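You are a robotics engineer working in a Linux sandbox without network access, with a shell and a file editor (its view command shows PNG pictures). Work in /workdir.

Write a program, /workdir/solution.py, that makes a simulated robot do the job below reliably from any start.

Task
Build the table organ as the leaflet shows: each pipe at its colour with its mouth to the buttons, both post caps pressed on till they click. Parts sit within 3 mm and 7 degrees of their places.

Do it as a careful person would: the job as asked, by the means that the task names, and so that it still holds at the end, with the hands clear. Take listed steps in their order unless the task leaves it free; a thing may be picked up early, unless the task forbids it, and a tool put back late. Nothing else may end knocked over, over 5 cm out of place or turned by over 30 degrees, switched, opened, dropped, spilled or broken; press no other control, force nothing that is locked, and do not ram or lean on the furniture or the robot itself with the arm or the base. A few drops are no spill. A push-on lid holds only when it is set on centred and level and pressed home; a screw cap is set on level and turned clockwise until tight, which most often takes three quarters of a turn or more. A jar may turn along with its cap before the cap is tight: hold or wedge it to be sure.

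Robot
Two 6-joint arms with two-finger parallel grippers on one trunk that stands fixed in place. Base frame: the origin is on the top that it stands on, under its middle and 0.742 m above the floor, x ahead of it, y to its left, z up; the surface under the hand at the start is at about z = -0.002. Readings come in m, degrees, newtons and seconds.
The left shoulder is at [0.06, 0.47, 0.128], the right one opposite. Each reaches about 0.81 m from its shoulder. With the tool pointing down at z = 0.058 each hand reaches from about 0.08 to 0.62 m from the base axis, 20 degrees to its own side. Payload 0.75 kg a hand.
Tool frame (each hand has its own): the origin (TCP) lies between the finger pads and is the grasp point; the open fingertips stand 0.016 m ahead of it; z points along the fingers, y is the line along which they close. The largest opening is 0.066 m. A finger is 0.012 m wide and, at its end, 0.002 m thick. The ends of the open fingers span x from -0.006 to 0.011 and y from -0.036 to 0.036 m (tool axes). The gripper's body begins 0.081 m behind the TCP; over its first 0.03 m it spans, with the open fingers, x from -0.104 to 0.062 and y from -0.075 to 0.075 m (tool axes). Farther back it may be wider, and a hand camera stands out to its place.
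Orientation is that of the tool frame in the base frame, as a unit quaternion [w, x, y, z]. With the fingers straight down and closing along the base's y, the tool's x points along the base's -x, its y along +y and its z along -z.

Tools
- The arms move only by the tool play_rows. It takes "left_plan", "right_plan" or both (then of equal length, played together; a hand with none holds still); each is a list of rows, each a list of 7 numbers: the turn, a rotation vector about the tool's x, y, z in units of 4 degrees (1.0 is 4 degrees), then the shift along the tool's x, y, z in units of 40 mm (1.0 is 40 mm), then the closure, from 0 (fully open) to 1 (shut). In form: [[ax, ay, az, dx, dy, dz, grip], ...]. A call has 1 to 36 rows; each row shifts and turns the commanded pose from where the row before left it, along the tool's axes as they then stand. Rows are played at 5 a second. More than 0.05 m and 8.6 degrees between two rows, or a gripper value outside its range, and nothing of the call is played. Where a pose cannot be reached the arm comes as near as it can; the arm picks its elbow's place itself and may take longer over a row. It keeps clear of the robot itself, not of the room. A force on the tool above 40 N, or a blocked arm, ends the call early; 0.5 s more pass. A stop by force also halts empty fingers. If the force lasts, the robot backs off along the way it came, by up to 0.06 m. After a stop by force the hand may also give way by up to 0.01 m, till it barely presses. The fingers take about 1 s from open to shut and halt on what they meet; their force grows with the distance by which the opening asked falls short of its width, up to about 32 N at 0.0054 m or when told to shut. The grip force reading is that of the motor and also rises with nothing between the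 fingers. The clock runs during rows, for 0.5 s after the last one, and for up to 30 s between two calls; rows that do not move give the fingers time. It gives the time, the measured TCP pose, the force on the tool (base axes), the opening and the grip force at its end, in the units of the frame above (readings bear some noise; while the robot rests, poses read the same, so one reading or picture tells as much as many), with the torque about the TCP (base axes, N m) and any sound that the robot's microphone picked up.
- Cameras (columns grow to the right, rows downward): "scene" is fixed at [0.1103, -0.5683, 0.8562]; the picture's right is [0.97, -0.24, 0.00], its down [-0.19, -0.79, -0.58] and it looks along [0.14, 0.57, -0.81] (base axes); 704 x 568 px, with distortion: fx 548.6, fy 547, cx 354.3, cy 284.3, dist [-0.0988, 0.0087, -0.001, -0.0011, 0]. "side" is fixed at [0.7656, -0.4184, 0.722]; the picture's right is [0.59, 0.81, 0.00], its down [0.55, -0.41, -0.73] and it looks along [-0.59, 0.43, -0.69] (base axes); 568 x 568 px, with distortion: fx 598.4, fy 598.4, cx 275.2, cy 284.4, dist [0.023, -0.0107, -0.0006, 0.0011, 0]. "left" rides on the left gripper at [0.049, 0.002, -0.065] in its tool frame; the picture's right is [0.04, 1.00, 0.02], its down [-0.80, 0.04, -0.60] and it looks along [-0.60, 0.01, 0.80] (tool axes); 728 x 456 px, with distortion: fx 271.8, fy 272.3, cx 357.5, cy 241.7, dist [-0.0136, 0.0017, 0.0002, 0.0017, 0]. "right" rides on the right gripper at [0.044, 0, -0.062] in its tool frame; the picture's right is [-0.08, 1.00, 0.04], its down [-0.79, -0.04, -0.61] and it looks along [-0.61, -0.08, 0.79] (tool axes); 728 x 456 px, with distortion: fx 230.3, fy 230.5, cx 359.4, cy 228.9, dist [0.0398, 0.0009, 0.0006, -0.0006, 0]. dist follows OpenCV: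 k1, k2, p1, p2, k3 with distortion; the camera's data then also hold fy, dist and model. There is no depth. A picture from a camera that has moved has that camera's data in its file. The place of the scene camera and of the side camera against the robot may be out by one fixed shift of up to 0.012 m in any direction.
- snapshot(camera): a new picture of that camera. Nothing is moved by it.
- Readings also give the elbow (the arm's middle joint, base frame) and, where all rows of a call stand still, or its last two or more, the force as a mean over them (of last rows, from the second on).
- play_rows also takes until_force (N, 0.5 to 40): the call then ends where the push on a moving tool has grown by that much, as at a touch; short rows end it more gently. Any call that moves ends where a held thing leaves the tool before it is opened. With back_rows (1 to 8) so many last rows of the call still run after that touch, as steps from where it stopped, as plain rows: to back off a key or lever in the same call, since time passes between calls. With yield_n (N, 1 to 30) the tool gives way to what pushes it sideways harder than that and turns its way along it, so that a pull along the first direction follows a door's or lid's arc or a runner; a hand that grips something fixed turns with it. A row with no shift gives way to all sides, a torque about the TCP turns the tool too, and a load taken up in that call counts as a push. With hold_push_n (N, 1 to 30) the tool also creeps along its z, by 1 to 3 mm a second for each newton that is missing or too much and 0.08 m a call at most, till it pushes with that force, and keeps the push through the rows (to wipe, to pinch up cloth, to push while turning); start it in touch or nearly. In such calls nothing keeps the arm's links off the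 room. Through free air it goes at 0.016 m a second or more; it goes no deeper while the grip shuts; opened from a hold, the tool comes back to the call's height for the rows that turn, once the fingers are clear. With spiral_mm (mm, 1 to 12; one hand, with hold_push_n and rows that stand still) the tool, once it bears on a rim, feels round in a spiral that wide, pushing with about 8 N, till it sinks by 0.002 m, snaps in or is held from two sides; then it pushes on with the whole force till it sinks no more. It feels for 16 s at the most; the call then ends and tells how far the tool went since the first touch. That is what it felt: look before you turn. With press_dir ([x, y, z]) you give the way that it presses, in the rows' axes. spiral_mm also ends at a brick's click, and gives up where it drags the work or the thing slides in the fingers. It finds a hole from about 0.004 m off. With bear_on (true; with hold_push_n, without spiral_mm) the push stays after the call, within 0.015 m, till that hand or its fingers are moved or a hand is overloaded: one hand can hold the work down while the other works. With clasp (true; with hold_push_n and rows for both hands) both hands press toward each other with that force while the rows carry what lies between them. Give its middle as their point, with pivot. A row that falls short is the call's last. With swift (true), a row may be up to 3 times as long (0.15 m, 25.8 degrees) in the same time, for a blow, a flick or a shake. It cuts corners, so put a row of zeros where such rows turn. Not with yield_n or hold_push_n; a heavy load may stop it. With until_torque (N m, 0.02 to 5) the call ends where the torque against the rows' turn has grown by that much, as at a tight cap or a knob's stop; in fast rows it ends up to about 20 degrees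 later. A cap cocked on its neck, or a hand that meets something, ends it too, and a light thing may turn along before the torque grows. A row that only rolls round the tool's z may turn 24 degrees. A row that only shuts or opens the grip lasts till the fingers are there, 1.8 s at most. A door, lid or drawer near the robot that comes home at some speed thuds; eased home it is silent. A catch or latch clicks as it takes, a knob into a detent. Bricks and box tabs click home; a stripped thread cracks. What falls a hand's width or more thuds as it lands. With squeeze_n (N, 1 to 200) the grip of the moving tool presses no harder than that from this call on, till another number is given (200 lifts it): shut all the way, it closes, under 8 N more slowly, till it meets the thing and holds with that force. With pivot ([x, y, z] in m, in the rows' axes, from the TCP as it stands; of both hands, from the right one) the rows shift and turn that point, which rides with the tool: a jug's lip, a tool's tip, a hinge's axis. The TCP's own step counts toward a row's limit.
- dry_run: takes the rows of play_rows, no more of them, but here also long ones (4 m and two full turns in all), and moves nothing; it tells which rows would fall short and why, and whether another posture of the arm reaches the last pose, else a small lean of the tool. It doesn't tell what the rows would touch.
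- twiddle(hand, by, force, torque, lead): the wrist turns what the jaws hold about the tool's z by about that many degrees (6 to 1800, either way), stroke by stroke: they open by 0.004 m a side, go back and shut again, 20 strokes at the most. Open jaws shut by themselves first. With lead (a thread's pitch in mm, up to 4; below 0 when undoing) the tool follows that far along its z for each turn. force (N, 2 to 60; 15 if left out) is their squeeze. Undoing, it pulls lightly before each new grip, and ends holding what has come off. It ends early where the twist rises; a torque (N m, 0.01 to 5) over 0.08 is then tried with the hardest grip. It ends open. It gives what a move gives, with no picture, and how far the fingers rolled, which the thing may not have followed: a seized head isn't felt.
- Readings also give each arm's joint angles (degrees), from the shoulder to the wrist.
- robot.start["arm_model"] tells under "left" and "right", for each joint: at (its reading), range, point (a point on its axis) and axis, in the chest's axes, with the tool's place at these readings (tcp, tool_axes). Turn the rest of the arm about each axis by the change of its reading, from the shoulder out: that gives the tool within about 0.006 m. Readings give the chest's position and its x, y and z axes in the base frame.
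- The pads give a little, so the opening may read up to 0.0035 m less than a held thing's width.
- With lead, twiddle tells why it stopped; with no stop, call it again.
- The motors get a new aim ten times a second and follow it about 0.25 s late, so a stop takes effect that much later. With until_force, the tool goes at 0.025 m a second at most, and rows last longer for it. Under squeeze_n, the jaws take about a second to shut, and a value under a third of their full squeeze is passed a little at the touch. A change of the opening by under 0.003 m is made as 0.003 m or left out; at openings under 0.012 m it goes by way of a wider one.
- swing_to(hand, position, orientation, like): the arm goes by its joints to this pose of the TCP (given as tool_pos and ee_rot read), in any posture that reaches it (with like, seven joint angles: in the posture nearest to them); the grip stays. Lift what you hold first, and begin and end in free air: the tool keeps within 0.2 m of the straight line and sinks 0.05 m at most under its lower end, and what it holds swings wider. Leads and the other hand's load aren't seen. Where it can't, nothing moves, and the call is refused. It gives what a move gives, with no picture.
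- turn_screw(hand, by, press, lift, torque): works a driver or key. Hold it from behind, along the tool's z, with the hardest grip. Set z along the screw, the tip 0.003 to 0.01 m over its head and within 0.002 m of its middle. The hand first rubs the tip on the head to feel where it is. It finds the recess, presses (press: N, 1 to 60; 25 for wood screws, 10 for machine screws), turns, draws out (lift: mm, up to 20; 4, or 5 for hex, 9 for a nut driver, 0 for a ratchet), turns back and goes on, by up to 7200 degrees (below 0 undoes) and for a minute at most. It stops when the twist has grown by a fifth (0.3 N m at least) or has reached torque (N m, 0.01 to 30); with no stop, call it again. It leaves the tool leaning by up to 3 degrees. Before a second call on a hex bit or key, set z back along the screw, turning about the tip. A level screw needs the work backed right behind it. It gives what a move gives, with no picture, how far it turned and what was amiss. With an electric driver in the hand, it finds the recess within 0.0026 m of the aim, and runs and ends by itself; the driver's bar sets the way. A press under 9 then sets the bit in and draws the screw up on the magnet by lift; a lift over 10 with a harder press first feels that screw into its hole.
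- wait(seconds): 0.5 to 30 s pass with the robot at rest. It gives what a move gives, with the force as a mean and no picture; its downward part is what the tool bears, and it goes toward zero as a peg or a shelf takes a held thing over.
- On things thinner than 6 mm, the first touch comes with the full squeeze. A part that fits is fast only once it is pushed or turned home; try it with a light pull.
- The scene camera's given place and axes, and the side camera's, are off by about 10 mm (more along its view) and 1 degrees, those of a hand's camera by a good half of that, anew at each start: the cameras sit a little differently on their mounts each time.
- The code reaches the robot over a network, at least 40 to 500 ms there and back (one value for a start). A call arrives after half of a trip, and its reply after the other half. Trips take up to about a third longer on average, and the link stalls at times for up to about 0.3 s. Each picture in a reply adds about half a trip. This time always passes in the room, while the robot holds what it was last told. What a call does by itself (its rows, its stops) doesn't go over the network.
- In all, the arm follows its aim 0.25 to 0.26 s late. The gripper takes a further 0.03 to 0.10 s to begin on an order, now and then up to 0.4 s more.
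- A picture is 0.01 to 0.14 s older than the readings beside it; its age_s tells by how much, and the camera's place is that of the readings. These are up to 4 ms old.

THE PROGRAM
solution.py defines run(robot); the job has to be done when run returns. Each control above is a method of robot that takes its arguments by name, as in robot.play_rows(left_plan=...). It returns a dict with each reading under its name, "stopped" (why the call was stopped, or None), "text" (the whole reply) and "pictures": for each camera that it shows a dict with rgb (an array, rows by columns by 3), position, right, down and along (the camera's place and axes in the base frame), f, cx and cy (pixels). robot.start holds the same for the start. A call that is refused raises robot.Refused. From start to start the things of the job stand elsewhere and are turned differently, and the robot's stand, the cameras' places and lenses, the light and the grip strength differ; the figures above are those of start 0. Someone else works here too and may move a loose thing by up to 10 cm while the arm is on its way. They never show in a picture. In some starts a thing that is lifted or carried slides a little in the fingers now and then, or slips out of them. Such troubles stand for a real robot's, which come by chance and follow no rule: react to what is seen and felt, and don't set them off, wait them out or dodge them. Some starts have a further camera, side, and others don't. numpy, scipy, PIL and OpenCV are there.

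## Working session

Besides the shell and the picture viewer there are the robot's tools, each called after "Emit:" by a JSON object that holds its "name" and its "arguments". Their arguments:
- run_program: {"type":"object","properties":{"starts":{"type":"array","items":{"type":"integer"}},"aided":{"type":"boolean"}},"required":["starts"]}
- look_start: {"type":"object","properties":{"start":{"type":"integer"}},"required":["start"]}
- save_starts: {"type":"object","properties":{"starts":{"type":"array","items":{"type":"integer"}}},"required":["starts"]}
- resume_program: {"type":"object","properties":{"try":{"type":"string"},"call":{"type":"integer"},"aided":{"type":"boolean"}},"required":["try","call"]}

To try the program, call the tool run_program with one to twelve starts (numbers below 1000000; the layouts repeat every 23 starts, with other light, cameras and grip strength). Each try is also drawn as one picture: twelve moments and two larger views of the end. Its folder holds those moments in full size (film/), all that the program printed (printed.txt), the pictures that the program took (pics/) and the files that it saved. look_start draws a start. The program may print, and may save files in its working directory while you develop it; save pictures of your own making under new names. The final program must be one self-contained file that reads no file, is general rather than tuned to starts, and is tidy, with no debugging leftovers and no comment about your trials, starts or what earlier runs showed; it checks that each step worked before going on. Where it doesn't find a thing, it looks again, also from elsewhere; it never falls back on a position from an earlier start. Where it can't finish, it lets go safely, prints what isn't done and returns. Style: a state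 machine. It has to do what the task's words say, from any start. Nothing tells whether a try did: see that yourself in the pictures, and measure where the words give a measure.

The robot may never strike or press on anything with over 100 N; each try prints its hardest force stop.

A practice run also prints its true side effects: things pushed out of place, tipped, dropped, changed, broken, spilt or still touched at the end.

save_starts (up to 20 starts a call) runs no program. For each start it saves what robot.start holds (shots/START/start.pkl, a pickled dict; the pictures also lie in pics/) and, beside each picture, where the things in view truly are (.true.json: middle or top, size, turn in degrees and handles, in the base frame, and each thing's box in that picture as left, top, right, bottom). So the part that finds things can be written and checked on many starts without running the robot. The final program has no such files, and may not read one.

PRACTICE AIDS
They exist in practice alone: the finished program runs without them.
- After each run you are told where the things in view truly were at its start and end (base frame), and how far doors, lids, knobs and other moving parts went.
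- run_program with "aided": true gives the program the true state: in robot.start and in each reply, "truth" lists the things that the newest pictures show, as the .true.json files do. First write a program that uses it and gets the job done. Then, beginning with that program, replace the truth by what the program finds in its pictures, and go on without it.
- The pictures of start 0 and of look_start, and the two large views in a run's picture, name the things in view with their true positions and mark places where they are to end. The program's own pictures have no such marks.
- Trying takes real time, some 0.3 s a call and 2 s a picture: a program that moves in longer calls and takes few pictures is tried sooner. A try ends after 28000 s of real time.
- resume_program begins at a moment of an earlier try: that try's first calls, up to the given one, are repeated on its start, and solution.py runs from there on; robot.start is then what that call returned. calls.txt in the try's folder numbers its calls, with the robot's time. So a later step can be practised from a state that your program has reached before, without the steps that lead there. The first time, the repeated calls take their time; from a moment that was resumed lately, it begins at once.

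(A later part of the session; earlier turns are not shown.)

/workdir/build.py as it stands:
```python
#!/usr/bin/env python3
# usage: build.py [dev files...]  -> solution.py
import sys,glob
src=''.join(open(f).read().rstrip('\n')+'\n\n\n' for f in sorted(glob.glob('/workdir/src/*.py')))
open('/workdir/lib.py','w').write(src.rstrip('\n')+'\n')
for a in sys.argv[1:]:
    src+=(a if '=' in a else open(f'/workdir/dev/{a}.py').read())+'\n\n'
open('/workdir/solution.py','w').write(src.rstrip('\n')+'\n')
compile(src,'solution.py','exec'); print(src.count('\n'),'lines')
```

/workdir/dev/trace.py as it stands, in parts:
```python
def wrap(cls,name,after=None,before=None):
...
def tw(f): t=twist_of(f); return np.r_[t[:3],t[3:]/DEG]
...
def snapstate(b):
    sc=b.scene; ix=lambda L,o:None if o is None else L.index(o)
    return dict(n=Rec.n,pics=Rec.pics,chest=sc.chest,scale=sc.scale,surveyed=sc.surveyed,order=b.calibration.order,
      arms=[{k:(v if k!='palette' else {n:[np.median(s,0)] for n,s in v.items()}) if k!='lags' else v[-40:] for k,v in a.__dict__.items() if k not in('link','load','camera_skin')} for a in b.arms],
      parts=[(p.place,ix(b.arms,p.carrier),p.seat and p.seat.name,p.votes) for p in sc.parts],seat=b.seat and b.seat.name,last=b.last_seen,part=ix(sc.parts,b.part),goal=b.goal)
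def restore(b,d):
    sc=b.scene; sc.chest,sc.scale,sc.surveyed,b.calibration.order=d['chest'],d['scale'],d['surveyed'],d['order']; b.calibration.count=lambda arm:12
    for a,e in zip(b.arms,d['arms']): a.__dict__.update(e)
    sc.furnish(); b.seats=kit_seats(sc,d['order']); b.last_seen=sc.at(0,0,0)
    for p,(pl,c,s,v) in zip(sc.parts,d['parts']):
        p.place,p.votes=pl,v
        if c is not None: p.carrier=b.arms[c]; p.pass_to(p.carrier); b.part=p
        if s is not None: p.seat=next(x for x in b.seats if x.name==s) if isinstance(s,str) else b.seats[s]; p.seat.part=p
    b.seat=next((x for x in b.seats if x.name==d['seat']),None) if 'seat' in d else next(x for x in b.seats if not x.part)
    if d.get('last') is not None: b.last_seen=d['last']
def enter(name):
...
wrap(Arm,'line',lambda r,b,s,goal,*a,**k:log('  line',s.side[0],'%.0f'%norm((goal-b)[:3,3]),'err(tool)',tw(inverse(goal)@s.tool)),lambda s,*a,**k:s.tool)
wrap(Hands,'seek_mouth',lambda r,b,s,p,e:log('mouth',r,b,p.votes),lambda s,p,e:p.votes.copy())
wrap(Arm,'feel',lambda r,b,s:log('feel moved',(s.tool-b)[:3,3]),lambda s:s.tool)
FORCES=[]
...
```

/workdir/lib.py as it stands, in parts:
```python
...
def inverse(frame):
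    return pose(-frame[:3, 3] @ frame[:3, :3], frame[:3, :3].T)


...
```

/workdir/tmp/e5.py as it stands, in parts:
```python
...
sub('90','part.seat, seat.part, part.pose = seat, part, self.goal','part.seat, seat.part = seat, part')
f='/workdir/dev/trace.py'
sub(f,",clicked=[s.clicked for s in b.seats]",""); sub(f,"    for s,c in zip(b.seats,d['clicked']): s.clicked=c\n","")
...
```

```bash
cd /workdir && cat src/30_kit.py src/70_crew.py
```

```text
# ---------------------------------------------------------------- the kit
# Sizes are nominal and are multiplied by the scale that is measured on the chest. The chest
# frame lies on its top in the middle of the pipe row, with the buttons toward -x.

SLOTS = (3.5 - np.arange(8)) * 29.0
BUTTON_ROW, STRIP_ROW, POST_Y = -70.0, -38.0, 137.0
POST_SHOULDER, PIN_TOP, RACK_THICKNESS, MAT_LEVEL = 55.0, 74.7, 9.0, -44.0
RACK_TOP = POST_SHOULDER + RACK_THICKNESS
POCKETS = [(34, side * y) for side in (-1, 1) for y in (210, 265, 320, 375)]
FOOT, MOUTH, BAND, TOE_DEPTH, STEM_DEPTH = 24.5, 44.2, 12.0, 12.0, 15.2
SLACKS = (20, 12, 6)
STRIP = skin(box((STRIP_ROW - 11, STRIP_ROW + 11), (-122, 122), (0, 1)), 25)
CHEST_HOLES = np.array([(x, y, 0) for x in (0, BUTTON_ROW) for y in SLOTS])
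PIPES = {"red": (189.0, (190, 45, 45)), "orange": (170.0, (225, 120, 50)), "yellow": (156.0, (230, 195, 60)),
         "green": (147.5, (75, 150, 75)), "teal": (134.0, (55, 160, 160)), "blue": (123.0, (60, 95, 185)),
         "purple": (112.0, (125, 75, 165)), "white": (106.5, (230, 230, 225))}


def lathe(profile, sides=32):
    """The rings of corners of a turned piece, from its (radius, height) pairs."""
    angles = np.arange(sides) * 2 * np.pi / sides
    return np.array([[(r * np.cos(a), r * np.sin(a), z) for a in angles] for r, z in profile])


def block(half_x, half_y, bottom, top):
    rings = lathe([(0, bottom), (2 ** 0.5, bottom), (2 ** 0.5, top), (0, top)], 4)
    return rings @ spin_z(np.pi / 4) * (half_x, half_y, 1)


def edge(a, b, facing, other_facing):
    """Samples (point, direction, normals of the two faces) of a straight edge."""
    count = int(max(norm(b - a) ** 0.7, 1))
    return [(a + (b - a) * (n + 1) / (count + 1), unit(b - a), facing, other_facing) for n in range(count)]


def edges_of(rings):
    ahead, samples = np.roll(rings, -1, 1), []
    facings = unit(np.cross(ahead[1:] - rings[:-1], rings[1:] - ahead[:-1]))
    for m, n in np.ndindex(facings.shape[:2]):
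        for end, other in ((rings[m + 1, n], facings[m, n - 1]), (ahead[m, n], facings[max(m - 1, 0), n])):
            if facings[m, n] @ other < 0.9999:
                samples += edge(rings[m, n], end, facings[m, n], other)
    return samples


def mark(corners, facing):
    """Samples of a line drawn on a face."""
    corners = np.array(corners, float)
    return [sample for a, b in zip(corners, corners[1:]) for sample in edge(a, b, facing, facing)]


def square_mark(middle, half_u, half_v, facing):
    signs = ((-1, -1), (1, -1), (1, 1), (-1, 1), (-1, -1))
    return mark([np.array(middle) + a * half_u + b * half_v for a, b in signs], facing)


def round_mark(middle, radius, facing=Z):
    ring = lathe([(radius * 1.02, 0)], 16)[0] + middle
    return mark([*ring, ring[0]], facing)


class Shape:
    """How a thing looks (pieces, of which the first is convex, and marks) and which room it takes."""

    def __init__(self, scale, pieces, marks, solids, width):
        samples = np.array(marks + [sample for piece in pieces for sample in edges_of(piece)])
        self.points, self.ways, self.facings = scale * samples[:, 0], samples[:, 1], samples[:, 2:]
        bend = self.facings.prod(1).sum(1)
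        self.sharp = (bend < 0.3) | (bend > 0.99999)
        self.faces = np.unique(ConvexHull(np.vstack(pieces[0])).equations.round(5), axis=0) * (1, 1, 1, scale)
        self.corners = scale * np.vstack([np.vstack(piece) for piece in pieces])
        self.solids = scale * np.array(solids)
        self.skin = np.vstack([skin(solid, 12) for solid in self.solids])
        self.width = scale * width
        self.length = self.solids[..., 2].max()
        self.middle = Z * self.length / 2

    def edges(self, frame, eye):
        """Points on the edges that show from the eye, and the edges' directions there."""
        eye = carry(inverse(frame), eye)
        fronts = (np.einsum("nfx,nx->nf", self.facings, unit(eye - self.points)) > 0.12 * self.sharp[:, None]).sum(1)
        shown = np.flatnonzero((fronts == 1) | (fronts == 2) & self.sharp)
        start, end = (self.faces[:, :3] @ points.T + self.faces[:, 3:] + 0.3
                      for points in (eye[None], self.points[shown]))
        shown = shown[~pierced(start, end)]
        return carry(frame, self.points[shown]), self.ways[shown] @ frame[:3, :3].T


def chest_shape(scale):
    body, marks = block(85.5, 152.3, MAT_LEVEL, 0) - 8.4 * X, []
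    for y in SLOTS:
        marks += round_mark((0, y, 0), 4.5) + round_mark((BUTTON_ROW, y, 0), 3.25)
    for y in (*(SLOTS - 12.85), *(SLOTS + 12.85), -120, 120):
        marks += mark([(STRIP_ROW - 7, y, 0), (STRIP_ROW + 7, y, 0)], Z)
    post = lathe([(8.7, 0), (8.7, 4), (5.9, 11), (7.15, 48), (8.1, POST_SHOULDER), (3.8, POST_SHOULDER),
                  (3.8, PIN_TOP - 1), (2.8, PIN_TOP), (0, PIN_TOP)])
    return Shape(scale, [body, post + POST_Y * Y, post - POST_Y * Y], marks, FIXTURES[2:3], 171)


def rack_shape(scale):
    plate, marks = block(22, 150, 0, RACK_THICKNESS), []
    for y in SLOTS:
        marks += square_mark((0, y, RACK_THICKNESS), 10.4 * X, 10.4 * Y, Z)
    for y in (-POST_Y, POST_Y):
        marks += round_mark((0, y, RACK_THICKNESS), 4.25)
    return Shape(scale, [plate], marks, [box((-22, 22), (-150, 150), (0, RACK_THICKNESS))], 44)


def pipe_shape(scale, length):
    marks = square_mark(length * Z, 6.8 * X, 6.8 * Y, Z)
    marks += square_mark((-10, 0, MOUTH), 6.7 * Y, 2.3 * Z, -X)
    marks += square_mark((-10, 0, MOUTH - 6.2), 8 * Y, 2.85 * Z, -X)
    for facing in (X, Y, -X, -Y):
        middle, along = 10 * facing + (length - BAND) * Z, 10 * np.cross(Z, facing)
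        marks += mark([middle - along, middle + along], facing)
    foot = lathe([(0, 0), (2.5, 0), (3.85, 1.5), (3.85, 12.2), (6.3, FOOT)])
    solids = [column(10, (FOOT, length)), column(4.5, (0, FOOT))]
    return Shape(scale, [block(10, 10, FOOT, length), foot], marks, solids, 20)


def cap_shape(scale):
    dome = lathe([(0, 0), (8.6, 0), (8.6, 14.5), (7.0, 19), (4.0, 22.3), (0, 22.3)])
    return Shape(scale, [dome], round_mark((0, 0, 0), 4, -Z), [column(8, (0, 22.3))], 17.2)


def button_shape(scale):
    head = lathe([(0, 24), (9, 24), (9, 36), (7.5, 37.7), (0, 38)])
    stem = lathe([(0, 0), (2, 0), (2.9, 1), (2.9, 24)])
    return Shape(scale, [head, stem], [], [column(8.5, (24, 38)), column(2.9, (0, 24))], 18)


class Part:
    """A part of the kit. Its place is given in its carrier's tool frame, or else in the base frame.

    Its badge is the middle of the piece that has its colour. The fingers open ajar to leave it in
    its seat. A fit with more support than sure shows it beyond doubt.
    """

    def __init__(self, kind, colour, shape, badge):
        self.kind, self.colour, self.shape, self.badge = kind, colour, shape, badge * Z
        self.name, self.round = f"{colour} {kind}", kind in ("cap", "button")
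        self.place = self.first_place = self.carrier = self.seat = self.hinge = None
        self.votes, self.clues, self.slack = np.zeros(4), {}, SLACKS[0]
        self.ajar, self.sure = shape.width + 9, 0.6 if kind == "button" else 0.53

    @property
    def holder(self):
        return self.carrier.tool if self.carrier else np.eye(4)

    @property
    def pose(self):
        return self.holder @ self.place

    @pose.setter
    def pose(self, frame):
        self.place = inverse(self.holder) @ frame

    @property
    def middle(self):
        return carry(self.pose, self.shape.middle)

    @property
    def solids(self):
        return [] if self.place is None else list(carry(self.pose, self.shape.solids))

    @property
    def opening(self):
        """How far the fingers open to take it."""
        return min(self.shape.width + self.slack, WIDEST)

    @property
    def play(self):
        return GRIP_PLAY if self.carrier else leeway(2.5, 3)

    def pass_to(self, carrier):
        frame = self.pose
        if self.carrier:
            self.carrier.load = None
        if carrier:
            carrier.load = self
        self.carrier = carrier
        self.pose = frame
        self.first_place = self.place
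        self.loosen()

    def loosen(self):
        """Forgets how well the place was known, as is due after every touch."""
        self.hinge = PAD if self.carrier else self.middle
        self.clues = {"before": (self.place, np.diag(self.play ** -2))}

    def take_clue(self, source, frame, covariance):
        """Sets the place to the best of what each source has last told of it."""
        seen, hinge = inverse(self.holder) @ frame, pose(self.hinge)
        self.clues[source] = (aligned(self.place, seen) if self.round else seen), np.linalg.inv(covariance)
        pull = sum(firmness @ twist_of(inverse(hinge) @ place @ inverse(self.place) @ hinge)
                   for place, firmness in self.clues.values())
        self.place = hinge @ twist(self.covariance @ pull) @ inverse(hinge) @ self.place

    @property
    def covariance(self):
        return np.linalg.inv(sum(firmness for _, firmness in self.clues.values()))

    def doubt(self, point):
        """The level way along which a point of the part is least known, as long as its spread."""
        lever = carry(self.place, point) - self.hinge
        motion = self.holder[:2, :3] @ np.c_[np.eye(3), np.cross(np.eye(3), lever).T]
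        variances, ways = np.linalg.eigh(motion @ self.covariance @ motion.T)
        return np.r_[np.sqrt(variances[1]) * ways[:, 1], 0]

    def heed_votes(self):
        """Turns the frame so that the face most likely to bear the mouth is toward -x; tells if it had to."""
        face = self.votes.argmax()
        spin = turn(face * np.pi / 2 * Z)
        self.place, self.votes = self.place @ spin, np.roll(self.votes, -face)
        if self.carrier:
            self.first_place = self.first_place @ spin
        self.clues = {source: (place @ spin, firmness) for source, (place, firmness) in self.clues.items()}
        return face > 0

    def turns(self):
        """The turns about its axis under which it stays the same."""
        count = {"pipe": 1, "rack": 2}.get(self.kind, 12)
        return [turn(2 * np.pi * n / count * Z) for n in range(count)]


class Seat:
    """Where a part belongs. Its leading point engages at the entry height; it is free at the clear height."""

    def __init__(self, scene, kind, name, place, entry, lead=0.0):
        self.scene, self.kind, self.name, self.place = scene, kind, name, pose(scene.scale * np.array(place))
        self.part, self.home, self.steps = None, kind != "cap", 0
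        self.entry, self.lead = scene.scale * entry, scene.scale * lead * Z
        self.clear = self.entry + self.lead[2] + 24
        self.landmark = scene.parts[0] if kind in ("cap", "pipe") else scene.wind_chest

    @property
    def frame(self):
        return self.scene.chest @ self.place

    @property
    def done(self):
        return bool(self.part) and self.home

    @property
    def store(self):
        """About where the loose parts on this side of the chest lie."""
        return self.scene.at(-120, np.sign(self.place[1, 3]) * 300, 0)

    def suits(self, part):
        return part.kind == self.kind and (self.kind != "pipe" or part.name == self.name)

    def remoteness(self, part):
        """Ranks the loose parts: first one that blocks the seat, last one that is yet to be found."""
        if part.place is None:
            return 400
        return 0 if norm(part.middle - self.frame[:3, 3]) < 45 else norm(part.middle - self.store)

    def height(self, part):
        return (part.pose - self.frame)[2, 3]

    def takes(self, part):
        """Whether a part is where it belongs or, while it is held, so far in that it may be let go."""
        error = inverse(self.frame) @ (aligned(self.frame, part.pose) if part.round else part.pose)
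        angle = min(norm(turn_of(error @ symmetry)) for symmetry in part.turns())
        ends = part.shape.corners if self.kind == "rack" else self.lead
        rise, aside = np.max((carry(error, ends) - ends)[..., 2]), norm((carry(error, self.lead) - self.lead)[:2])
        held, free = {"rack": (4, 2.5), "cap": (5, 4), "pipe": (5, 2.5), "button": (7, 2.5)}[self.kind]
        return -4 < rise < (held if part.carrier else free) and aside < 3 and angle < 7 * DEG


def kit_seats(scene, colours):
    """The seats in the leaflet's order."""
    seats = [Seat(scene, "rack", "rack", (0, 0, POST_SHOULDER), PIN_TOP - POST_SHOULDER)]
    seats += [Seat(scene, "cap", f"{side} cap", (0, y, RACK_TOP), PIN_TOP - RACK_TOP)
              for side, y in (("left", POST_Y), ("right", -POST_Y))]
    seats += [Seat(scene, "pipe", f"{colours[n]} pipe", (0, SLOTS[n], -TOE_DEPTH), RACK_TOP + TOE_DEPTH - FOOT, FOOT)
              for n in (3, 2, 1, 0, 4, 5, 6, 7)]
    return seats + [Seat(scene, "button", f"button {n + 1}", (BUTTON_ROW, SLOTS[n], -STEM_DEPTH), STEM_DEPTH)
                    for n in (3, 2, 1, 0, 4, 5, 6, 7)]


def kit_parts(scale):
    cap, button = cap_shape(scale), button_shape(scale)
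    parts = [Part("rack", "dark", rack_shape(scale), 0)]
    parts += [Part("pipe", colour, pipe_shape(scale, length), scale * (length - 5))
              for colour, (length, _) in PIPES.items()]
    parts += [Part("cap", "brass", cap, scale * 10) for _ in range(2)]
    return parts + [Part("button", "white", button, scale * 31) for _ in SLOTS]


def kit_fixtures():
    """What stands fixed about the chest, in its frame; table, mat and chest come first."""
    floor = MAT_LEVEL
    solids = [box((-900, 900), (-1200, 1200), (-400, floor - 8)), box((-216, 103), (-419, 419), (-90, floor)),
              box((-94, 77), (-152.4, 152.4), (-90, 0))]
    solids += [box((14, 54), (side * 188, side * 400), (-90, floor + 40)) for side in (-1, 1)]
    solids += [box((-92, -60), (side * 188, side * 400), (-90, floor + 14)) for side in (-1, 1)]
    solids += [box((34, 82), (-110, 110), (0, 36)), taper(-60, (112, 400), (-320, 320), 400, (280, 400), (-320, 320))]
    for side in (-1, 1):
        solids += [column(4.5, (0, POST_SHOULDER)) + side * POST_Y * Y, column(3, (0, PIN_TOP)) + side * POST_Y * Y,
                   box((-198, -134), (side * 54, side * 62), (-90, floor + 8))]
    return np.array(solids)


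FIXTURES = kit_fixtures()


def robot_fixtures():
    solids = [column(55, (-20, 110)), column(25, (0, 1200))]
    for side in (-1, 1):
        solids += [box((-150, 165), (side * 365, side * 575), (-20, 12)), column(75, (0, 175)) + (60, side * 470, 0)]
    return solids


class Scene:
    """All that is known of the work place."""

    def __init__(self, arms):
        self.arms, self.parts, self.wind_chest = arms, [], None
        self.chest, self.scale, self.surveyed = None, 1.0, False

    def furnish(self):
        """Sets up the kit at the measured scale."""
        self.parts, self.wind_chest = kit_parts(self.scale), Part("chest", "brown", chest_shape(self.scale), 0)
        self.wind_chest.place = self.chest

    def shift(self, motion):
        """Moves the kit's board with all that is on it."""
        self.chest = motion @ self.chest
        for part in (self.wind_chest, *self.parts):
            if part.place is not None and not part.carrier:
                part.place = motion @ part.place

    def at(self, *place):
        return carry(self.chest, self.scale * np.array(place))

    def other(self, arm):
        return self.arms[arm is self.arms[0]]

    def fixtures(self):
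        if self.chest is None:
            return [column(2000, (-100, 130)), *robot_fixtures()]
        return [*carry(self.chest, self.scale * FIXTURES), *robot_fixtures()]

    def solids(self, without=()):
        return self.fixtures() + [solid for part in self.parts if part not in without for solid in part.solids]

    def keep_out(self):
        """Room in which things may stand that have not been seen."""
        if self.chest is None:
            return []
        zones = [box((-260, 600), (side * 570, side * 900), (-90, 130)) for side in (-1, 1)]
        if not self.surveyed:
            zones += [box((10, 60), (side * 165, side * 400), (-90, 148)) for side in (-1, 1)]
        return list(carry(self.chest, self.scale * np.array(zones)))

    def obstacles(self, arm):
        """What an arm has to keep clear of."""
        return Obstacles(self.solids([arm.load]) + self.keep_out() + self.other(arm).solids())

    def lift(self, part):
        """How far a part has to be raised to come free."""
        points, others = carry(part.pose, part.shape.skin), Obstacles(self.solids([part]))
        return next((rise for rise in (0, 35, 60, 80) if others.gaps(points + rise * Z).min() > 10), 95)

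    def badges_like(self, part):
        gold = {"yellow", "brass"}
        return [carry(other.pose, other.badge) for other in self.parts if other is not part and other.place is not None
                and (other.colour == part.colour or {other.colour, part.colour} == gold)]

    def ground(self, points):
        """The height of the table, the mat or the chest under these points."""
        flat = carry(inverse(self.chest), points)[..., None, :2] / self.scale
        low, high = FIXTURES[:3].min(1), FIXTURES[:3].max(1)
        under = np.all((low[:, :2] < flat) & (flat < high[:, :2]), -1)
        return self.chest[2, 3] + self.scale * np.where(under, high[:, 2], high[0, 2]).max(-1)
# ---------------------------------------------------------------- moving and looking

class Crew:
    """Both arms at work in the scene."""

    def __init__(self, robot):
        self.link = Link(robot)
        self.link.call("wait", seconds=1.0)
        self.arms = [Arm(self.link, side) for side in ("left", "right")]
        self.scene = Scene(self.arms)
        self.calibration = Calibration(self.scene)
        self.rng = np.random.default_rng(0)

    def margin(self, arm):
        return 17 if self.calibration.count(arm) >= 6 else 50

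    def go(self, arm, goal):
        """Takes an arm to a posture; an idle other arm makes way."""
        cargo = carry(arm.load.place, arm.load.shape.skin) if arm.load else None
        other = self.scene.other(arm)
        if not other.load and arm.gap(goal, arm.opening, Obstacles(other.solids()), cargo) < 12:
            self.park(other)
        for last_try in (bool(other.load), True):
            route = find_route(arm, goal, self.scene.obstacles(arm), cargo, self.margin(arm), self.rng)
            if route:
                return arm.travel(route)
            if not last_try:
                self.park(other)
        raise NoWay(f"no free way for the {arm.side} arm")

    def park(self, arm):
        goal = arm.solve(hand_down((270, arm.sign * 340, 260), -arm.sign * 45 * DEG, 15 * DEG))
        if span(goal, arm.joints) > 40:
            cargo = carry(arm.load.place, arm.load.shape.skin) if arm.load else None
            route = find_route(arm, goal, self.scene.obstacles(arm), cargo, self.margin(arm), self.rng)
            if not route:
                raise NoWay(f"no free way back for the {arm.side} arm")
            arm.travel(route)

    def snap(self, arm):
        return View(arm, self.link.picture(arm.side), self.scene)

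    def look(self, arm, points, choices, avoid=(), without=(), enough=0.9):
        """Pictures these points from the best of the choices (cost, direction, distance); gives one view or none."""
        scene, points, now = self.scene, np.reshape(points, (-1, 3)), arm.joints
        hands = [*avoid, *(scene.other(arm).solids() if scene.other(arm).load else [])]
        screens = Obstacles(scene.solids([arm.load, *without]) + hands)
        obstacles = Obstacles(scene.solids([arm.load]) + scene.keep_out() + hands)
        options = [(cost + span(q, now) / 500, q) for cost, direction, distance in choices
                   for q in viewpoints(arm, points.mean(0), direction, distance)]
        best, least = None, np.inf
        for cost, q in sorted(options, key=lambda option: option[0]):
            if cost >= least:
                break
            if arm.gap(q, WIDEST, obstacles) > 12:
                share = arm.share_seen(q, points, screens)
                cost += 6 * max(0.0, 1 - share / enough)
                if share > 0 and cost < least:
                    best, least = q, cost
        if best is not None:
            with suppress(NoWay):
                self.go(arm, best)
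                arm.set_fingers(WIDEST)
                return [self.snap(arm)]
        return []

    def find_chest(self, arm):
        """Looks down from several places until the chest is recognised."""
        for x, y, pitch in ((300, 55, 10), (270, 40, 3), (330, 90, 14), (260, -30, 14), (300, 170, 10), (220, 30, 0)):
            place = hand_down((x, arm.sign * y, 255), 0, pitch * DEG)
            goal = arm.reach(about(place[:3, 3], -arm.sign * (12 if y > 0 else 25) * DEG * X) @ place)
            if goal is not None:
                self.go(arm, goal)
                if self.calibration.add(self.snap(arm)):
                    return True
        return False

    def study_chest(self, arm, count, distances):
        """Looks at the chest in postures as different as can be."""
        scene = self.scene
        obstacles, screens = scene.obstacles(arm), Obstacles(scene.solids())
        holes = carry(scene.chest, scene.scale * CHEST_HOLES + Z)
        options = [q for azimuth, elevation, distance, y in
                   itertools.product(range(0, 360, 45), (42, 60, 80), distances, (-40, 40))
                   for q in viewpoints(arm, scene.at(-35, y, 0), heading(azimuth * DEG, elevation * DEG), distance)]
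        options, weights = np.array(options), np.array([2.5, 1.5, 1.5, 1, 1, 0.7])
        known = [view.read_joints for view, _, _ in self.calibration.sightings if view.arm is arm] or [arm.joints]
        novelty, chosen = norm((options[:, None] - known) * weights).min(1), []
        while len(chosen) < count and novelty.max() > 0:
            q = options[novelty.argmax()]
            novelty[novelty.argmax()] = 0
            if arm.gap(q, WIDEST, obstacles) > self.margin(arm) + 5 and arm.share_seen(q, holes, screens) > 0.7:
                chosen.append(q)
                novelty = np.minimum(novelty, norm((options - q) * weights))
        while chosen:
            self.go(arm, chosen.pop(int(np.argmin(span(np.array(chosen), arm.joints)))))
            self.calibration.add(self.snap(arm))
```

```bash
cd /workdir && cat src/20_arm.py; cat dev/rec.py; cat dev/res.py; cat lg; cat dev/ins.py
```

```text
# ---------------------------------------------------------------- the arms

UPPER_ARM = np.array([59.55, 0.0, 300.0])
FOREARM, HAND = 300.0, 199.8
WIDEST = 66.0
PAD, TIP = np.array([2.0, 0.0, 12.0]), np.array([2.0, 0.0, 16.0])
GRIP_PLAY = leeway((3, 2, 3), (2, 5, 2))
JOINT_LOW = np.array([-165, -90, 22, -166, 14, -168]) * DEG
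JOINT_HIGH = np.array([165, 66, 160, 166, 121, 168]) * DEG
USUAL_SAG = np.array([0, 0.115, 0.115, 0.45, 0.4, 0]) * DEG
USUAL_FRICTION = np.array([0.32, 0.24, 0.22, 0.1, 0.1, 0.25]) * DEG
LOAD_FRICTION = np.array([0, 0.055, 0.055, 0, 0, 0]) * DEG
HAND_SOLIDS = np.array([box((-37, 31), (-76, 76), (-112, -78)), box((-113, -62), (-27, 27), (-138, -88)),
                        box((-62, -36), (-14, 14), (-132, -108)), column(38, (-228, -112))])
UPPER_ARM_SOLID = taper(0, (-45, 45), (-45, 45), 330, (-35, 95), (-45, 45))
FOREARM_SOLID = column(38, (-20, 300))
HAND_SKIN = np.vstack([skin(solid, 24) for solid in HAND_SOLIDS])
FOREARM_SKIN = skin(FOREARM_SOLID, 45)


def spin_z(angle):
    c, s = np.cos(angle), np.sin(angle)
    return np.array([[c, -s, 0], [s, c, 0], [0, 0, 1]])


def spin_y(angle):
    c, s = np.cos(angle), np.sin(angle)
    return np.array([[c, 0, s], [0, 1, 0], [-s, 0, c]])


def finger_solids(opening, levels=(16, -40, -50, -80)):
    """Both fingers in the tool frame, cut into slices at these levels of z."""
    table = np.array([(-80, -22, 24, 6, 29), (-50, -28, 33, 5, 29), (-40, -23, 26, 4.5, 26.5), (16, -4.5, 8.5, 0, 2)])

    def section(z, side):
        x0, x1, inner, outer = (np.interp(z, table[:, 0], table[:, n]) for n in range(1, 5))
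        return z, (x0, x1), (side * (opening / 2 + inner), side * (opening / 2 + outer))

    return np.array([taper(*section(a, side), *section(b, side))
                     for side in (-1, 1) for a, b in zip(levels, levels[1:])])


@lru_cache(None)
def finger_skin(opening):
    slices = finger_solids(opening, (16, 6, -6, -22, -40, -50, -80))
    points = np.vstack([skin(solid, 9 - 0.2 * solid[:, 2].mean()) for solid in slices])
    return np.unique(points.round(3), axis=0)


class Arm:
    """One arm: its kinematics with the calibrated joint offsets, and its soft, sticking drive."""

    def __init__(self, link, side):
        self.link, self.side = link, side
        self.sign = 1 if side == "left" else -1
        self.shoulder = np.array([60.0, self.sign * 470.0, 128.0])
        self.senses = np.array([-self.sign, 1, 1, -self.sign, 1, -self.sign])
        self.offsets, self.mount_error = np.zeros(6), np.zeros(6)
        self.sag, self.friction = USUAL_SAG.copy(), USUAL_FRICTION.copy()
        self.lags, self.residual, self.drag = [], np.zeros(6), np.zeros(6)
        self.command, self.in_step = self.read_tool, False
        self.grip, self.load, self.palette = 0.0, None, {"dark": [(35, 32, 28)]}
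        picture = link.picture(side)
        self.mount = inverse(self.read_tool) @ camera_pose(picture)
        edges = np.array([(15, 15), np.array(picture["rgb"].shape[1::-1]) - 15])
        self.field = (edges - (picture["cx"], picture["cy"])) / picture["f"]
        x, y, z = self.mount[:3, 3]
        self.camera_solid = box((24, x + 17), (y - 11, y + 11), (-92, z + 4))
        self.camera_skin = skin(self.camera_solid, 16)

    @property
    def read_joints(self):
        return np.delete(self.link.state[self.side + "_joint angles"], 2) * self.senses * DEG

    @property
    def read_tool(self):
        w, *vector = self.link.state[self.side + "_ee_rot"]
        vector = np.array(vector)
        told = turn(2 * np.arctan2(norm(vector), w) * unit(vector))
        axes = between(told, self.forward(self.read_joints), 0.4)[:3, :3]
        return pose(1000 * np.array(self.link.state[self.side + "_tool_pos"]), axes)

    @property
    def opening(self):
        return 1000 * self.link.state[self.side + "_opening"]

    @property
    def tool(self):
        return self.correction(self.read_joints) @ self.read_tool

    @property
    def joints(self):
        coarse = self.read_joints + self.offsets
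        fine = self.solve(self.tool)
        return fine if fine is not None and np.abs(fine - coarse).max() < DEG else coarse

    @property
    def mount_fix(self):
        return twist(self.mount_error)

    def correction(self, read_joints):
        return self.forward(read_joints + self.offsets) @ inverse(self.forward(read_joints))

    def frames(self, q):
        """The frames of upper arm, forearm and tool."""
        upper = spin_z(q[0]) @ spin_y(q[1])
        elbow = self.shoulder + upper @ UPPER_ARM
        fore = upper @ spin_y(q[2]) @ spin_z(q[3])
        hand = fore @ spin_y(q[4]) @ spin_z(q[5])
        tip = elbow + FOREARM * fore[:, 2] + HAND * hand[:, 2]
        return pose(self.shoulder, upper), pose(elbow, fore), pose(tip, hand)

    def forward(self, q):
        return self.frames(q)[2]

    def solve(self, tool):
        """Joint angles for a tool pose, elbow up and wrist not flipped; None if too far."""
        wrist = tool[:3, 3] - HAND * tool[:3, 2] - self.shoulder
        upper, crook = norm(UPPER_ARM), np.arctan2(UPPER_ARM[0], UPPER_ARM[2])
        cosine = (wrist @ wrist - upper ** 2 - FOREARM ** 2) / (2 * upper * FOREARM)
        if abs(cosine) > 1:
            return None
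        waist, bend = np.arctan2(wrist[1], wrist[0]), np.arccos(cosine)
        lean = np.arctan2(norm(wrist[:2]), wrist[2]) - np.arctan2(FOREARM * np.sin(bend), upper + FOREARM * cosine)
        m = (spin_z(waist) @ spin_y(lean + bend)).T @ tool[:3, :3]
        return np.array([waist, lean - crook, bend + crook, np.arctan2(m[1, 2], m[0, 2]),
                         np.arctan2(norm(m[:2, 2]), m[2, 2]), np.arctan2(m[2, 1], -m[2, 0])])

    def reach(self, tool, reserve=0.0):
        q = self.solve(tool)
        inside = q is not None and np.all(q > JOINT_LOW + reserve) and np.all(q < JOINT_HIGH - reserve)
        return q if inside else None

    def posture(self, tool):
        q = self.reach(tool, -4 * DEG)
        if q is None:
            raise NoWay(f"the {self.side} arm cannot reach there")
        return q

    def hand_solids(self, opening):
        return np.concatenate([finger_solids(opening), HAND_SOLIDS, [self.camera_solid]])

    def solids(self, q=None, opening=None):
        upper, fore, tool = self.frames(self.joints if q is None else q)
        return [*carry(tool, self.hand_solids(opening or self.opening)),
                carry(fore, FOREARM_SOLID), carry(upper, UPPER_ARM_SOLID)]

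    def hand_gap(self, tool, opening, obstacles):
        """The room around the hand; its body is to keep farther off than its fingertips."""
        points = np.vstack([finger_skin(round(opening)), HAND_SKIN, self.camera_skin])
        return (obstacles.gaps(carry(tool, points)) - np.clip(-0.13 * points[:, 2], 0, 10)).min()

    def gap(self, q, opening, obstacles, cargo=None):
        """The room around hand, forearm and cargo (points in the tool frame)."""
        _, fore, tool = self.frames(q)
        room = min(self.hand_gap(tool, opening, obstacles), obstacles.gaps(carry(fore, FOREARM_SKIN)).min() - 10)
        if q[4] > 85 * DEG:
            front = HAND_SKIN[HAND_SKIN[:, 2] > -140]
            if norm(carry(inverse(fore) @ tool, front)[:, :2]).min() < 25:
                return -5.0
        return room if cargo is None else min(room, obstacles.gaps(carry(tool, cargo)).min())

    def share_seen(self, q, points, obstacles):
        """The share of these points that the hand's camera would see in a posture."""
        tool = self.forward(q)
        camera = tool @ self.mount @ self.mount_fix
        local = carry(inverse(camera), points)
        flat = local[:, :2] / np.maximum(local[:, 2:], 1)
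        fingers = Obstacles(carry(tool, finger_solids(WIDEST)))
        hidden = obstacles.hide(camera[:3, 3], points, -0.5) | fingers.hide(camera[:3, 3], points, 2)
        return np.mean(np.all((flat > self.field[0]) & (flat < self.field[1]), 1) & ~hidden)

    def weight_torques(self, q, push=0.0):
        """The joints' torques from the arm's weight and from a downward force at the fingertips."""
        upper, fore, tool = self.frames(q)
        elbow, wrist = fore[:3, 3], tool[:3, 3] - HAND * tool[:3, 2]
        places = np.array([self.shoulder + 0.68 * (elbow - self.shoulder), (elbow + wrist) / 2,
                           carry(tool, (-9, 0, -110)), carry(tool, PAD)])
        weights = np.array([7.8, 10.9, 10.9, push])
        pitch_axis = fore[:3, 1]
        joints = ((self.shoulder, Z, 0), (self.shoulder, upper[:3, 1], 0), (elbow, upper[:3, 1], 1),
                  (wrist, fore[:3, 2], 2), (wrist, pitch_axis, 2), (wrist, tool[:3, 2], 2))
        levers = [(weights[n:] @ (places[n:] - point), axis) for point, axis, n in joints]
        return np.array([lever[0] * axis[1] - lever[1] * axis[0] for lever, axis in levers]) / 1000

    def lag(self, torques):
        """How far the joints rest from their command under these torques, dragged as they are."""
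        return self.sag * torques - (self.friction + LOAD_FRICTION * np.abs(torques)) * self.drag

    def aim(self, q, push=0.0):
        """The command under which the joints rest at q and bear down as if with a further weight."""
        return self.forward(q - self.offsets - self.lag(self.weight_torques(q, -push)) - self.residual)

    def learn(self, fresh):
        """Takes the present lag behind the command into the model of sag and friction."""
        q, asked = self.joints, self.solve(self.command)
        if asked is None or np.abs(q - self.offsets - asked).max() > 5 * DEG:
            self.lose_step()
            raise Setback(f"the {self.side} arm did not follow")
        lag, torques = q - self.offsets - asked, self.weight_torques(q)
        if fresh:
            self.lags.append((torques, -self.drag, lag + LOAD_FRICTION * np.abs(torques) * self.drag))
            for n, (loads, drags, lags) in enumerate(np.array(self.lags).T):
                terms = np.vstack([np.c_[loads, drags], np.diag([2.0, 1.5])])
                sums = np.r_[lags, 2.0 * USUAL_SAG[n], 1.5 * USUAL_FRICTION[n]]
                self.sag[n], self.friction[n] = np.linalg.lstsq(terms, sums, rcond=None)[0]
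        self.residual = np.clip(lag - self.lag(torques), -DEG, DEG)

    def anchor(self):
        """Gives the command outright, since rows only add to a command that is not told back."""
        command = self.command if self.in_step else self.aim(self.joints)
        vector = turn_of(command)
        half = norm(vector) / 2
        self.link.call("swing_to", hand=self.side, position=(command[:3, 3] / 1000).tolist(),
                       orientation=np.r_[np.cos(half), np.sin(half) * unit(vector)].tolist(),
                       like=list(self.link.state[self.side + "_joint angles"]))
        self.command, self.in_step = command, True

    def lose_step(self):
        self.in_step, self.drag, self.residual = False, np.zeros(6), np.zeros(6)

    def play(self, commands):
        if not self.in_step:
            self.anchor()
        rows = []
        for command in commands:
            first, whole = self.command, inverse(self.command) @ command
            count = int(max(norm(whole[:3, 3]) / 49, norm(turn_of(whole)) / (8.5 * DEG))) + 1
            for n in range(count):
                following = between(first, command, (n + 1) / count)
                step, self.command = inverse(self.command) @ following, following
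                rows.append(np.r_[turn_of(step) / (4 * DEG), step[:3, 3] / 40, self.grip].round(6).tolist())
            self.command = command
        for n in range(0, len(rows), 36):
            stopped = self.link.call("play_rows", **{self.side + "_plan": rows[n:n + 36]})
            if stopped:
                self.lose_step()
                raise Setback(f"the {self.side} arm was stopped: {stopped}")

    def follow(self, path):
        """Plays a path of joint angles, a row each, with sag and friction made up for."""
        if not self.in_step:
            self.anchor()
        commands = []
        for before, q in zip(path, path[1:]):
            self.drag = np.clip(self.drag + (q - before) / (0.05 * DEG), -1, 1)
            commands.append(self.aim(q))
        self.play(commands)

    def travel(self, corners):
        """Goes through free air along straight lines in joint space."""
        path = np.vstack([np.linspace(a, b, int(np.abs(b - a).max() / (3 * DEG)) + 2)
                          for a, b in zip(corners, corners[1:])])
        tools = [self.forward(q) for q in path]
        steps = [inverse(a) @ b for a, b in zip(tools, tools[1:])]
        efforts = [max(norm(step[:3, 3]) / 42, norm(turn_of(step)) / (7.8 * DEG), np.abs(change).max() / (10 * DEG))
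                   for step, change in zip(steps, np.diff(path, axis=0))]
        clock = np.r_[0, np.cumsum(efforts)]
        times = clock[-1] * eased(clock[-1])
        self.residual = np.zeros(6)
        self.follow(np.array([np.interp(times, clock, joint) for joint in path.T]).T)
        self.anchor()
        self.learn(fresh=True)

    def line(self, goal, pace=10.0, free=True):
        """Goes straight to a tool pose at a pace in mm a row; free tells that it ends out of touch."""
        start = self.tool
        step = inverse(start) @ goal
        rows = max(norm(step[:3, 3]) / pace, norm(turn_of(step)) / (4 * DEG))
        path = [self.solve(between(start, goal, share)) for share in eased(rows)]
        if any(q is None for q in path) or np.abs(np.diff(path, axis=0)).max() > 40 * DEG:
            raise NoWay(f"the {self.side} arm cannot go straight there")
        self.follow(path)
        if free:
            self.learn(fresh=norm(step[:3, 3]) > 15)

    def feel(self):
        """Lets the held part sink, feeling round for the way in where it bears on a rim; tells whether it clicked."""
        clicks = self.link.clicks
        self.link.call("play_rows", **{self.side + "_plan": [[0] * 6 + [self.grip]] * 3},
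                       hold_push_n=2, spiral_mm=4, press_dir=(-self.tool[2, :3]).tolist())
        self.lose_step()
        self.anchor()
        return self.link.clicks > clicks

    def press(self, most):
        """Presses straight down, ever harder up to a force, till a click is heard; tells whether it was."""
        q, clicks, push = self.joints, self.link.clicks, 15.0
        while self.link.clicks == clicks and self.link.state[self.side + "_force"][2] < most and push < 4 * most:
            push += 7
            self.play([self.aim(q, push - short) for short in (4, 0, 0)])
        self.play([self.aim(q, push * share) for share in (0.8, 0.6, 0.4, 0.2, 0.05, 0.05)])
        return self.link.clicks > clicks

    def set_fingers(self, opening):
        grip = float(np.clip(1 - opening / WIDEST, 0, 1))
        if grip != self.grip:
            if not self.in_step:
                self.anchor()
            self.grip = grip
            self.play([self.command] * 2)


def eased(rows):
    """Shares of a way, one for each row, that takes so many rows at full pace and ends gently."""
    paces = [0.7, 0.3] if rows < 0.7 else [0.5] + [1.0] * int(rows - 0.35) + [0.55, 0.22, 0.08]
    return np.r_[0, np.cumsum(paces)] / np.sum(paces)


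def camera_pose(picture):
    u, _, v = np.linalg.svd(np.array([picture["right"], picture["down"], picture["along"]], float).T)
    return pose(1000 * np.array(picture["position"]), u @ v)


class Link:
    """The connection to the robot; it keeps the newest readings."""

    def __init__(self, robot):
        self.robot, self.state, self.clicks = robot, robot.start, 0

    def call(self, control, **arguments):
        """Runs a control and returns why it was stopped or refused, else None."""
        try:
            self.state = getattr(self.robot, control)(**arguments)
        except self.robot.Refused as refusal:
            return str(refusal)
        self.clicks += any(sound in str(self.state.get("heard")) for sound in ("click", "snap"))
        return self.state["stopped"]

    def picture(self, camera):
        return self.robot.snapshot(camera=camera)["pictures"][camera]
import pickle, traceback, time, sys
LOG=[]
def log(*a):
    s=' '.join(np.array2string(x,precision=2,suppress_small=True,max_line_width=250) if isinstance(x,np.ndarray) else ('%.2f'%x if isinstance(x,(float,np.floating)) else str(x)) for x in a)
    s='%4d %6.1f p%-3d %s'%(Rec.n,Rec.t,Rec.pics,s)
    with open('log.txt','a') as f: f.write(s+'\n')
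class Rec:
    n=0; t=0.0; pics=0; truth=None
    def __init__(s,robot):
        s.robot=robot; s.start=robot.start; s.Refused=robot.Refused; s.f=None if type(robot).__name__ in ('Replay','Mock') else open('calls.pkl','wb'); s.dump(('start',{},robot.start)); Rec.truth=robot.start.get('truth')
    def dump(s,e):
        if s.f is None: return
        r=e[2]
        if isinstance(r,dict) and r.get('pictures'):
            r=dict(r); r['pictures']={k:dict(p,rgb=None,png=cv2.imencode('.png',np.asarray(p['rgb']))[1].tobytes()) for k,p in r['pictures'].items()}
        pickle.dump((e[0],e[1],r),s.f); s.f.flush()
    def __getattr__(s,name):
        def call(**k):
            Rec.n+=1
            if Rec.t>globals().get('TMAX',1e9): raise RuntimeError('time up')
            try: r=getattr(s.robot,name)(**k)
            except s.Refused as e:
                s.dump((name,k,str(e))); log('REFUSED',name,e); raise
            s.dump((name,k,r)); Rec.t=r.get('time_s') or Rec.t; Rec.pics+=name=='snapshot'; Rec.truth=r.get('truth') or Rec.truth
            if r.get('stopped'): log('STOPPED',name,r['stopped'])
            extra=[l for l in r['text'].split('\n') if not l.startswith(('left','right','chest','time_s'))]
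            if extra and name!='snapshot': log('TEXT',name,' | '.join(extra)[:300])
            return r
        return call
def run(robot):
    t=time.process_time()
    try: main(Rec(robot))
    except Exception: log(traceback.format_exc()); print(traceback.format_exc()[-300:])
    log('cpu',time.process_time()-t)
# res.py run [call] -> lists states or prints RESUME arg
from vf import *
import base64,zlib
S=loadall(f'/workdir/runs/{sys.argv[1]}/states.pkl')
if len(sys.argv)<3: print(' '.join(f"{s['n']}:{s['state']}" for s in S if s['state']!='choose'))
else:
    d=[s for s in S if s['n']==int(sys.argv[2])][-1]; print("RESUME='%s'"%base64.b64encode(zlib.compress(pickle.dumps(d))).decode())
#!/bin/bash
# lg run from to [pattern to drop]
awk -v a=${2:-0} -v b=${3:-99999} '$1>=a && $1<=b' runs/$1/log.txt | grep -Ev "${4:-travel|  sight}" | sed -E 's/^ *([0-9]+) +[0-9.]+ /\1 /; s/  +/ /g; s/\[ /[/g; s/ \]/]/g; s/([0-9]\.[0-9])[0-9]([] ])/\1\2/g' | cut -c1-170
# compact view of insertions: ins.py kinds run...
import sys,re
for run in sys.argv[2:]:
    print('==',run); out=''; on=False; last=None; pend=None
    for l in open(f'/workdir/runs/{run}/log.txt'):
        w=l.split(None,3)
        if len(w)<4: continue
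        t=w[3].strip(); nums=lambda s:' '.join('%.1f'%float(x) for x in re.search(r'\[([^]]*)\]',s).group(1).replace(',',' ').split())
        if not t.startswith(('measure','sight')) and last: out+=last; last=None
        if t.startswith('chain'): ch=t[6:]
        if t.startswith('STATE'):
            s=t.split()
            if s[1]=='lower': on=bool(re.search(sys.argv[1],t)); skip=0; out+='\n%s %s %s:'%(w[0],' '.join(s[2:-2]),ch) if on else ''
            elif s[1] not in('press_home',):
                if on and s[1]=='release': out+=' OK'
                on=False
        if not on: continue
        if t.startswith('measure'):
            if 'FAILED' in t: out+=' !'+t.split()[1][0]
            else: last=' [%s]'%' '.join(nums(t).split()[:5 if re.search('button|cap',out.split('\n')[-1]) else 6])
        if t.startswith('feel'): out+=' feel(%s)'%nums(t)
        if t.startswith('SETBACK'): out+=' '+t[-22:]
    print(out[1:])
```

```bash
cd /workdir && python3 - <<'E'
s=open('dev/trace.py').read()
s=s.replace("part=ix(sc.parts,b.part),goal=b.goal)","part=ix(sc.parts,b.part),goal=b.goal,homes={x.name:x.home for x in b.seats})")
s=s.replace("    if d.get('last') is not None:","    for x in b.seats: x.home=d.get('homes',{}).get(x.name,True if x.part else x.home)\n    if d.get('last') is not None:")
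s=s.replace("lambda r,b,s,p,e:log('mouth',r,b,p.votes)","lambda r,b,s,p,e:p.kind=='pipe' and log('mouth',r,b,p.votes)")
s=s.replace("wrap(Arm,'feel',lambda r,b,s:log('feel moved',(s.tool-b)[:3,3])","wrap(Scene,'shift',lambda r,b,s,m:log('board',tw(inverse(b)@s.chest)),lambda s,m:s.chest)\nwrap(Arm,'feel',lambda r,b,s:log('feel moved',(s.tool-b)[:3,3],r)")
open('dev/trace.py','w').write(s)
E
python3 build.py rec trace "TMAX=4000"
```

```text
2379 lines
```

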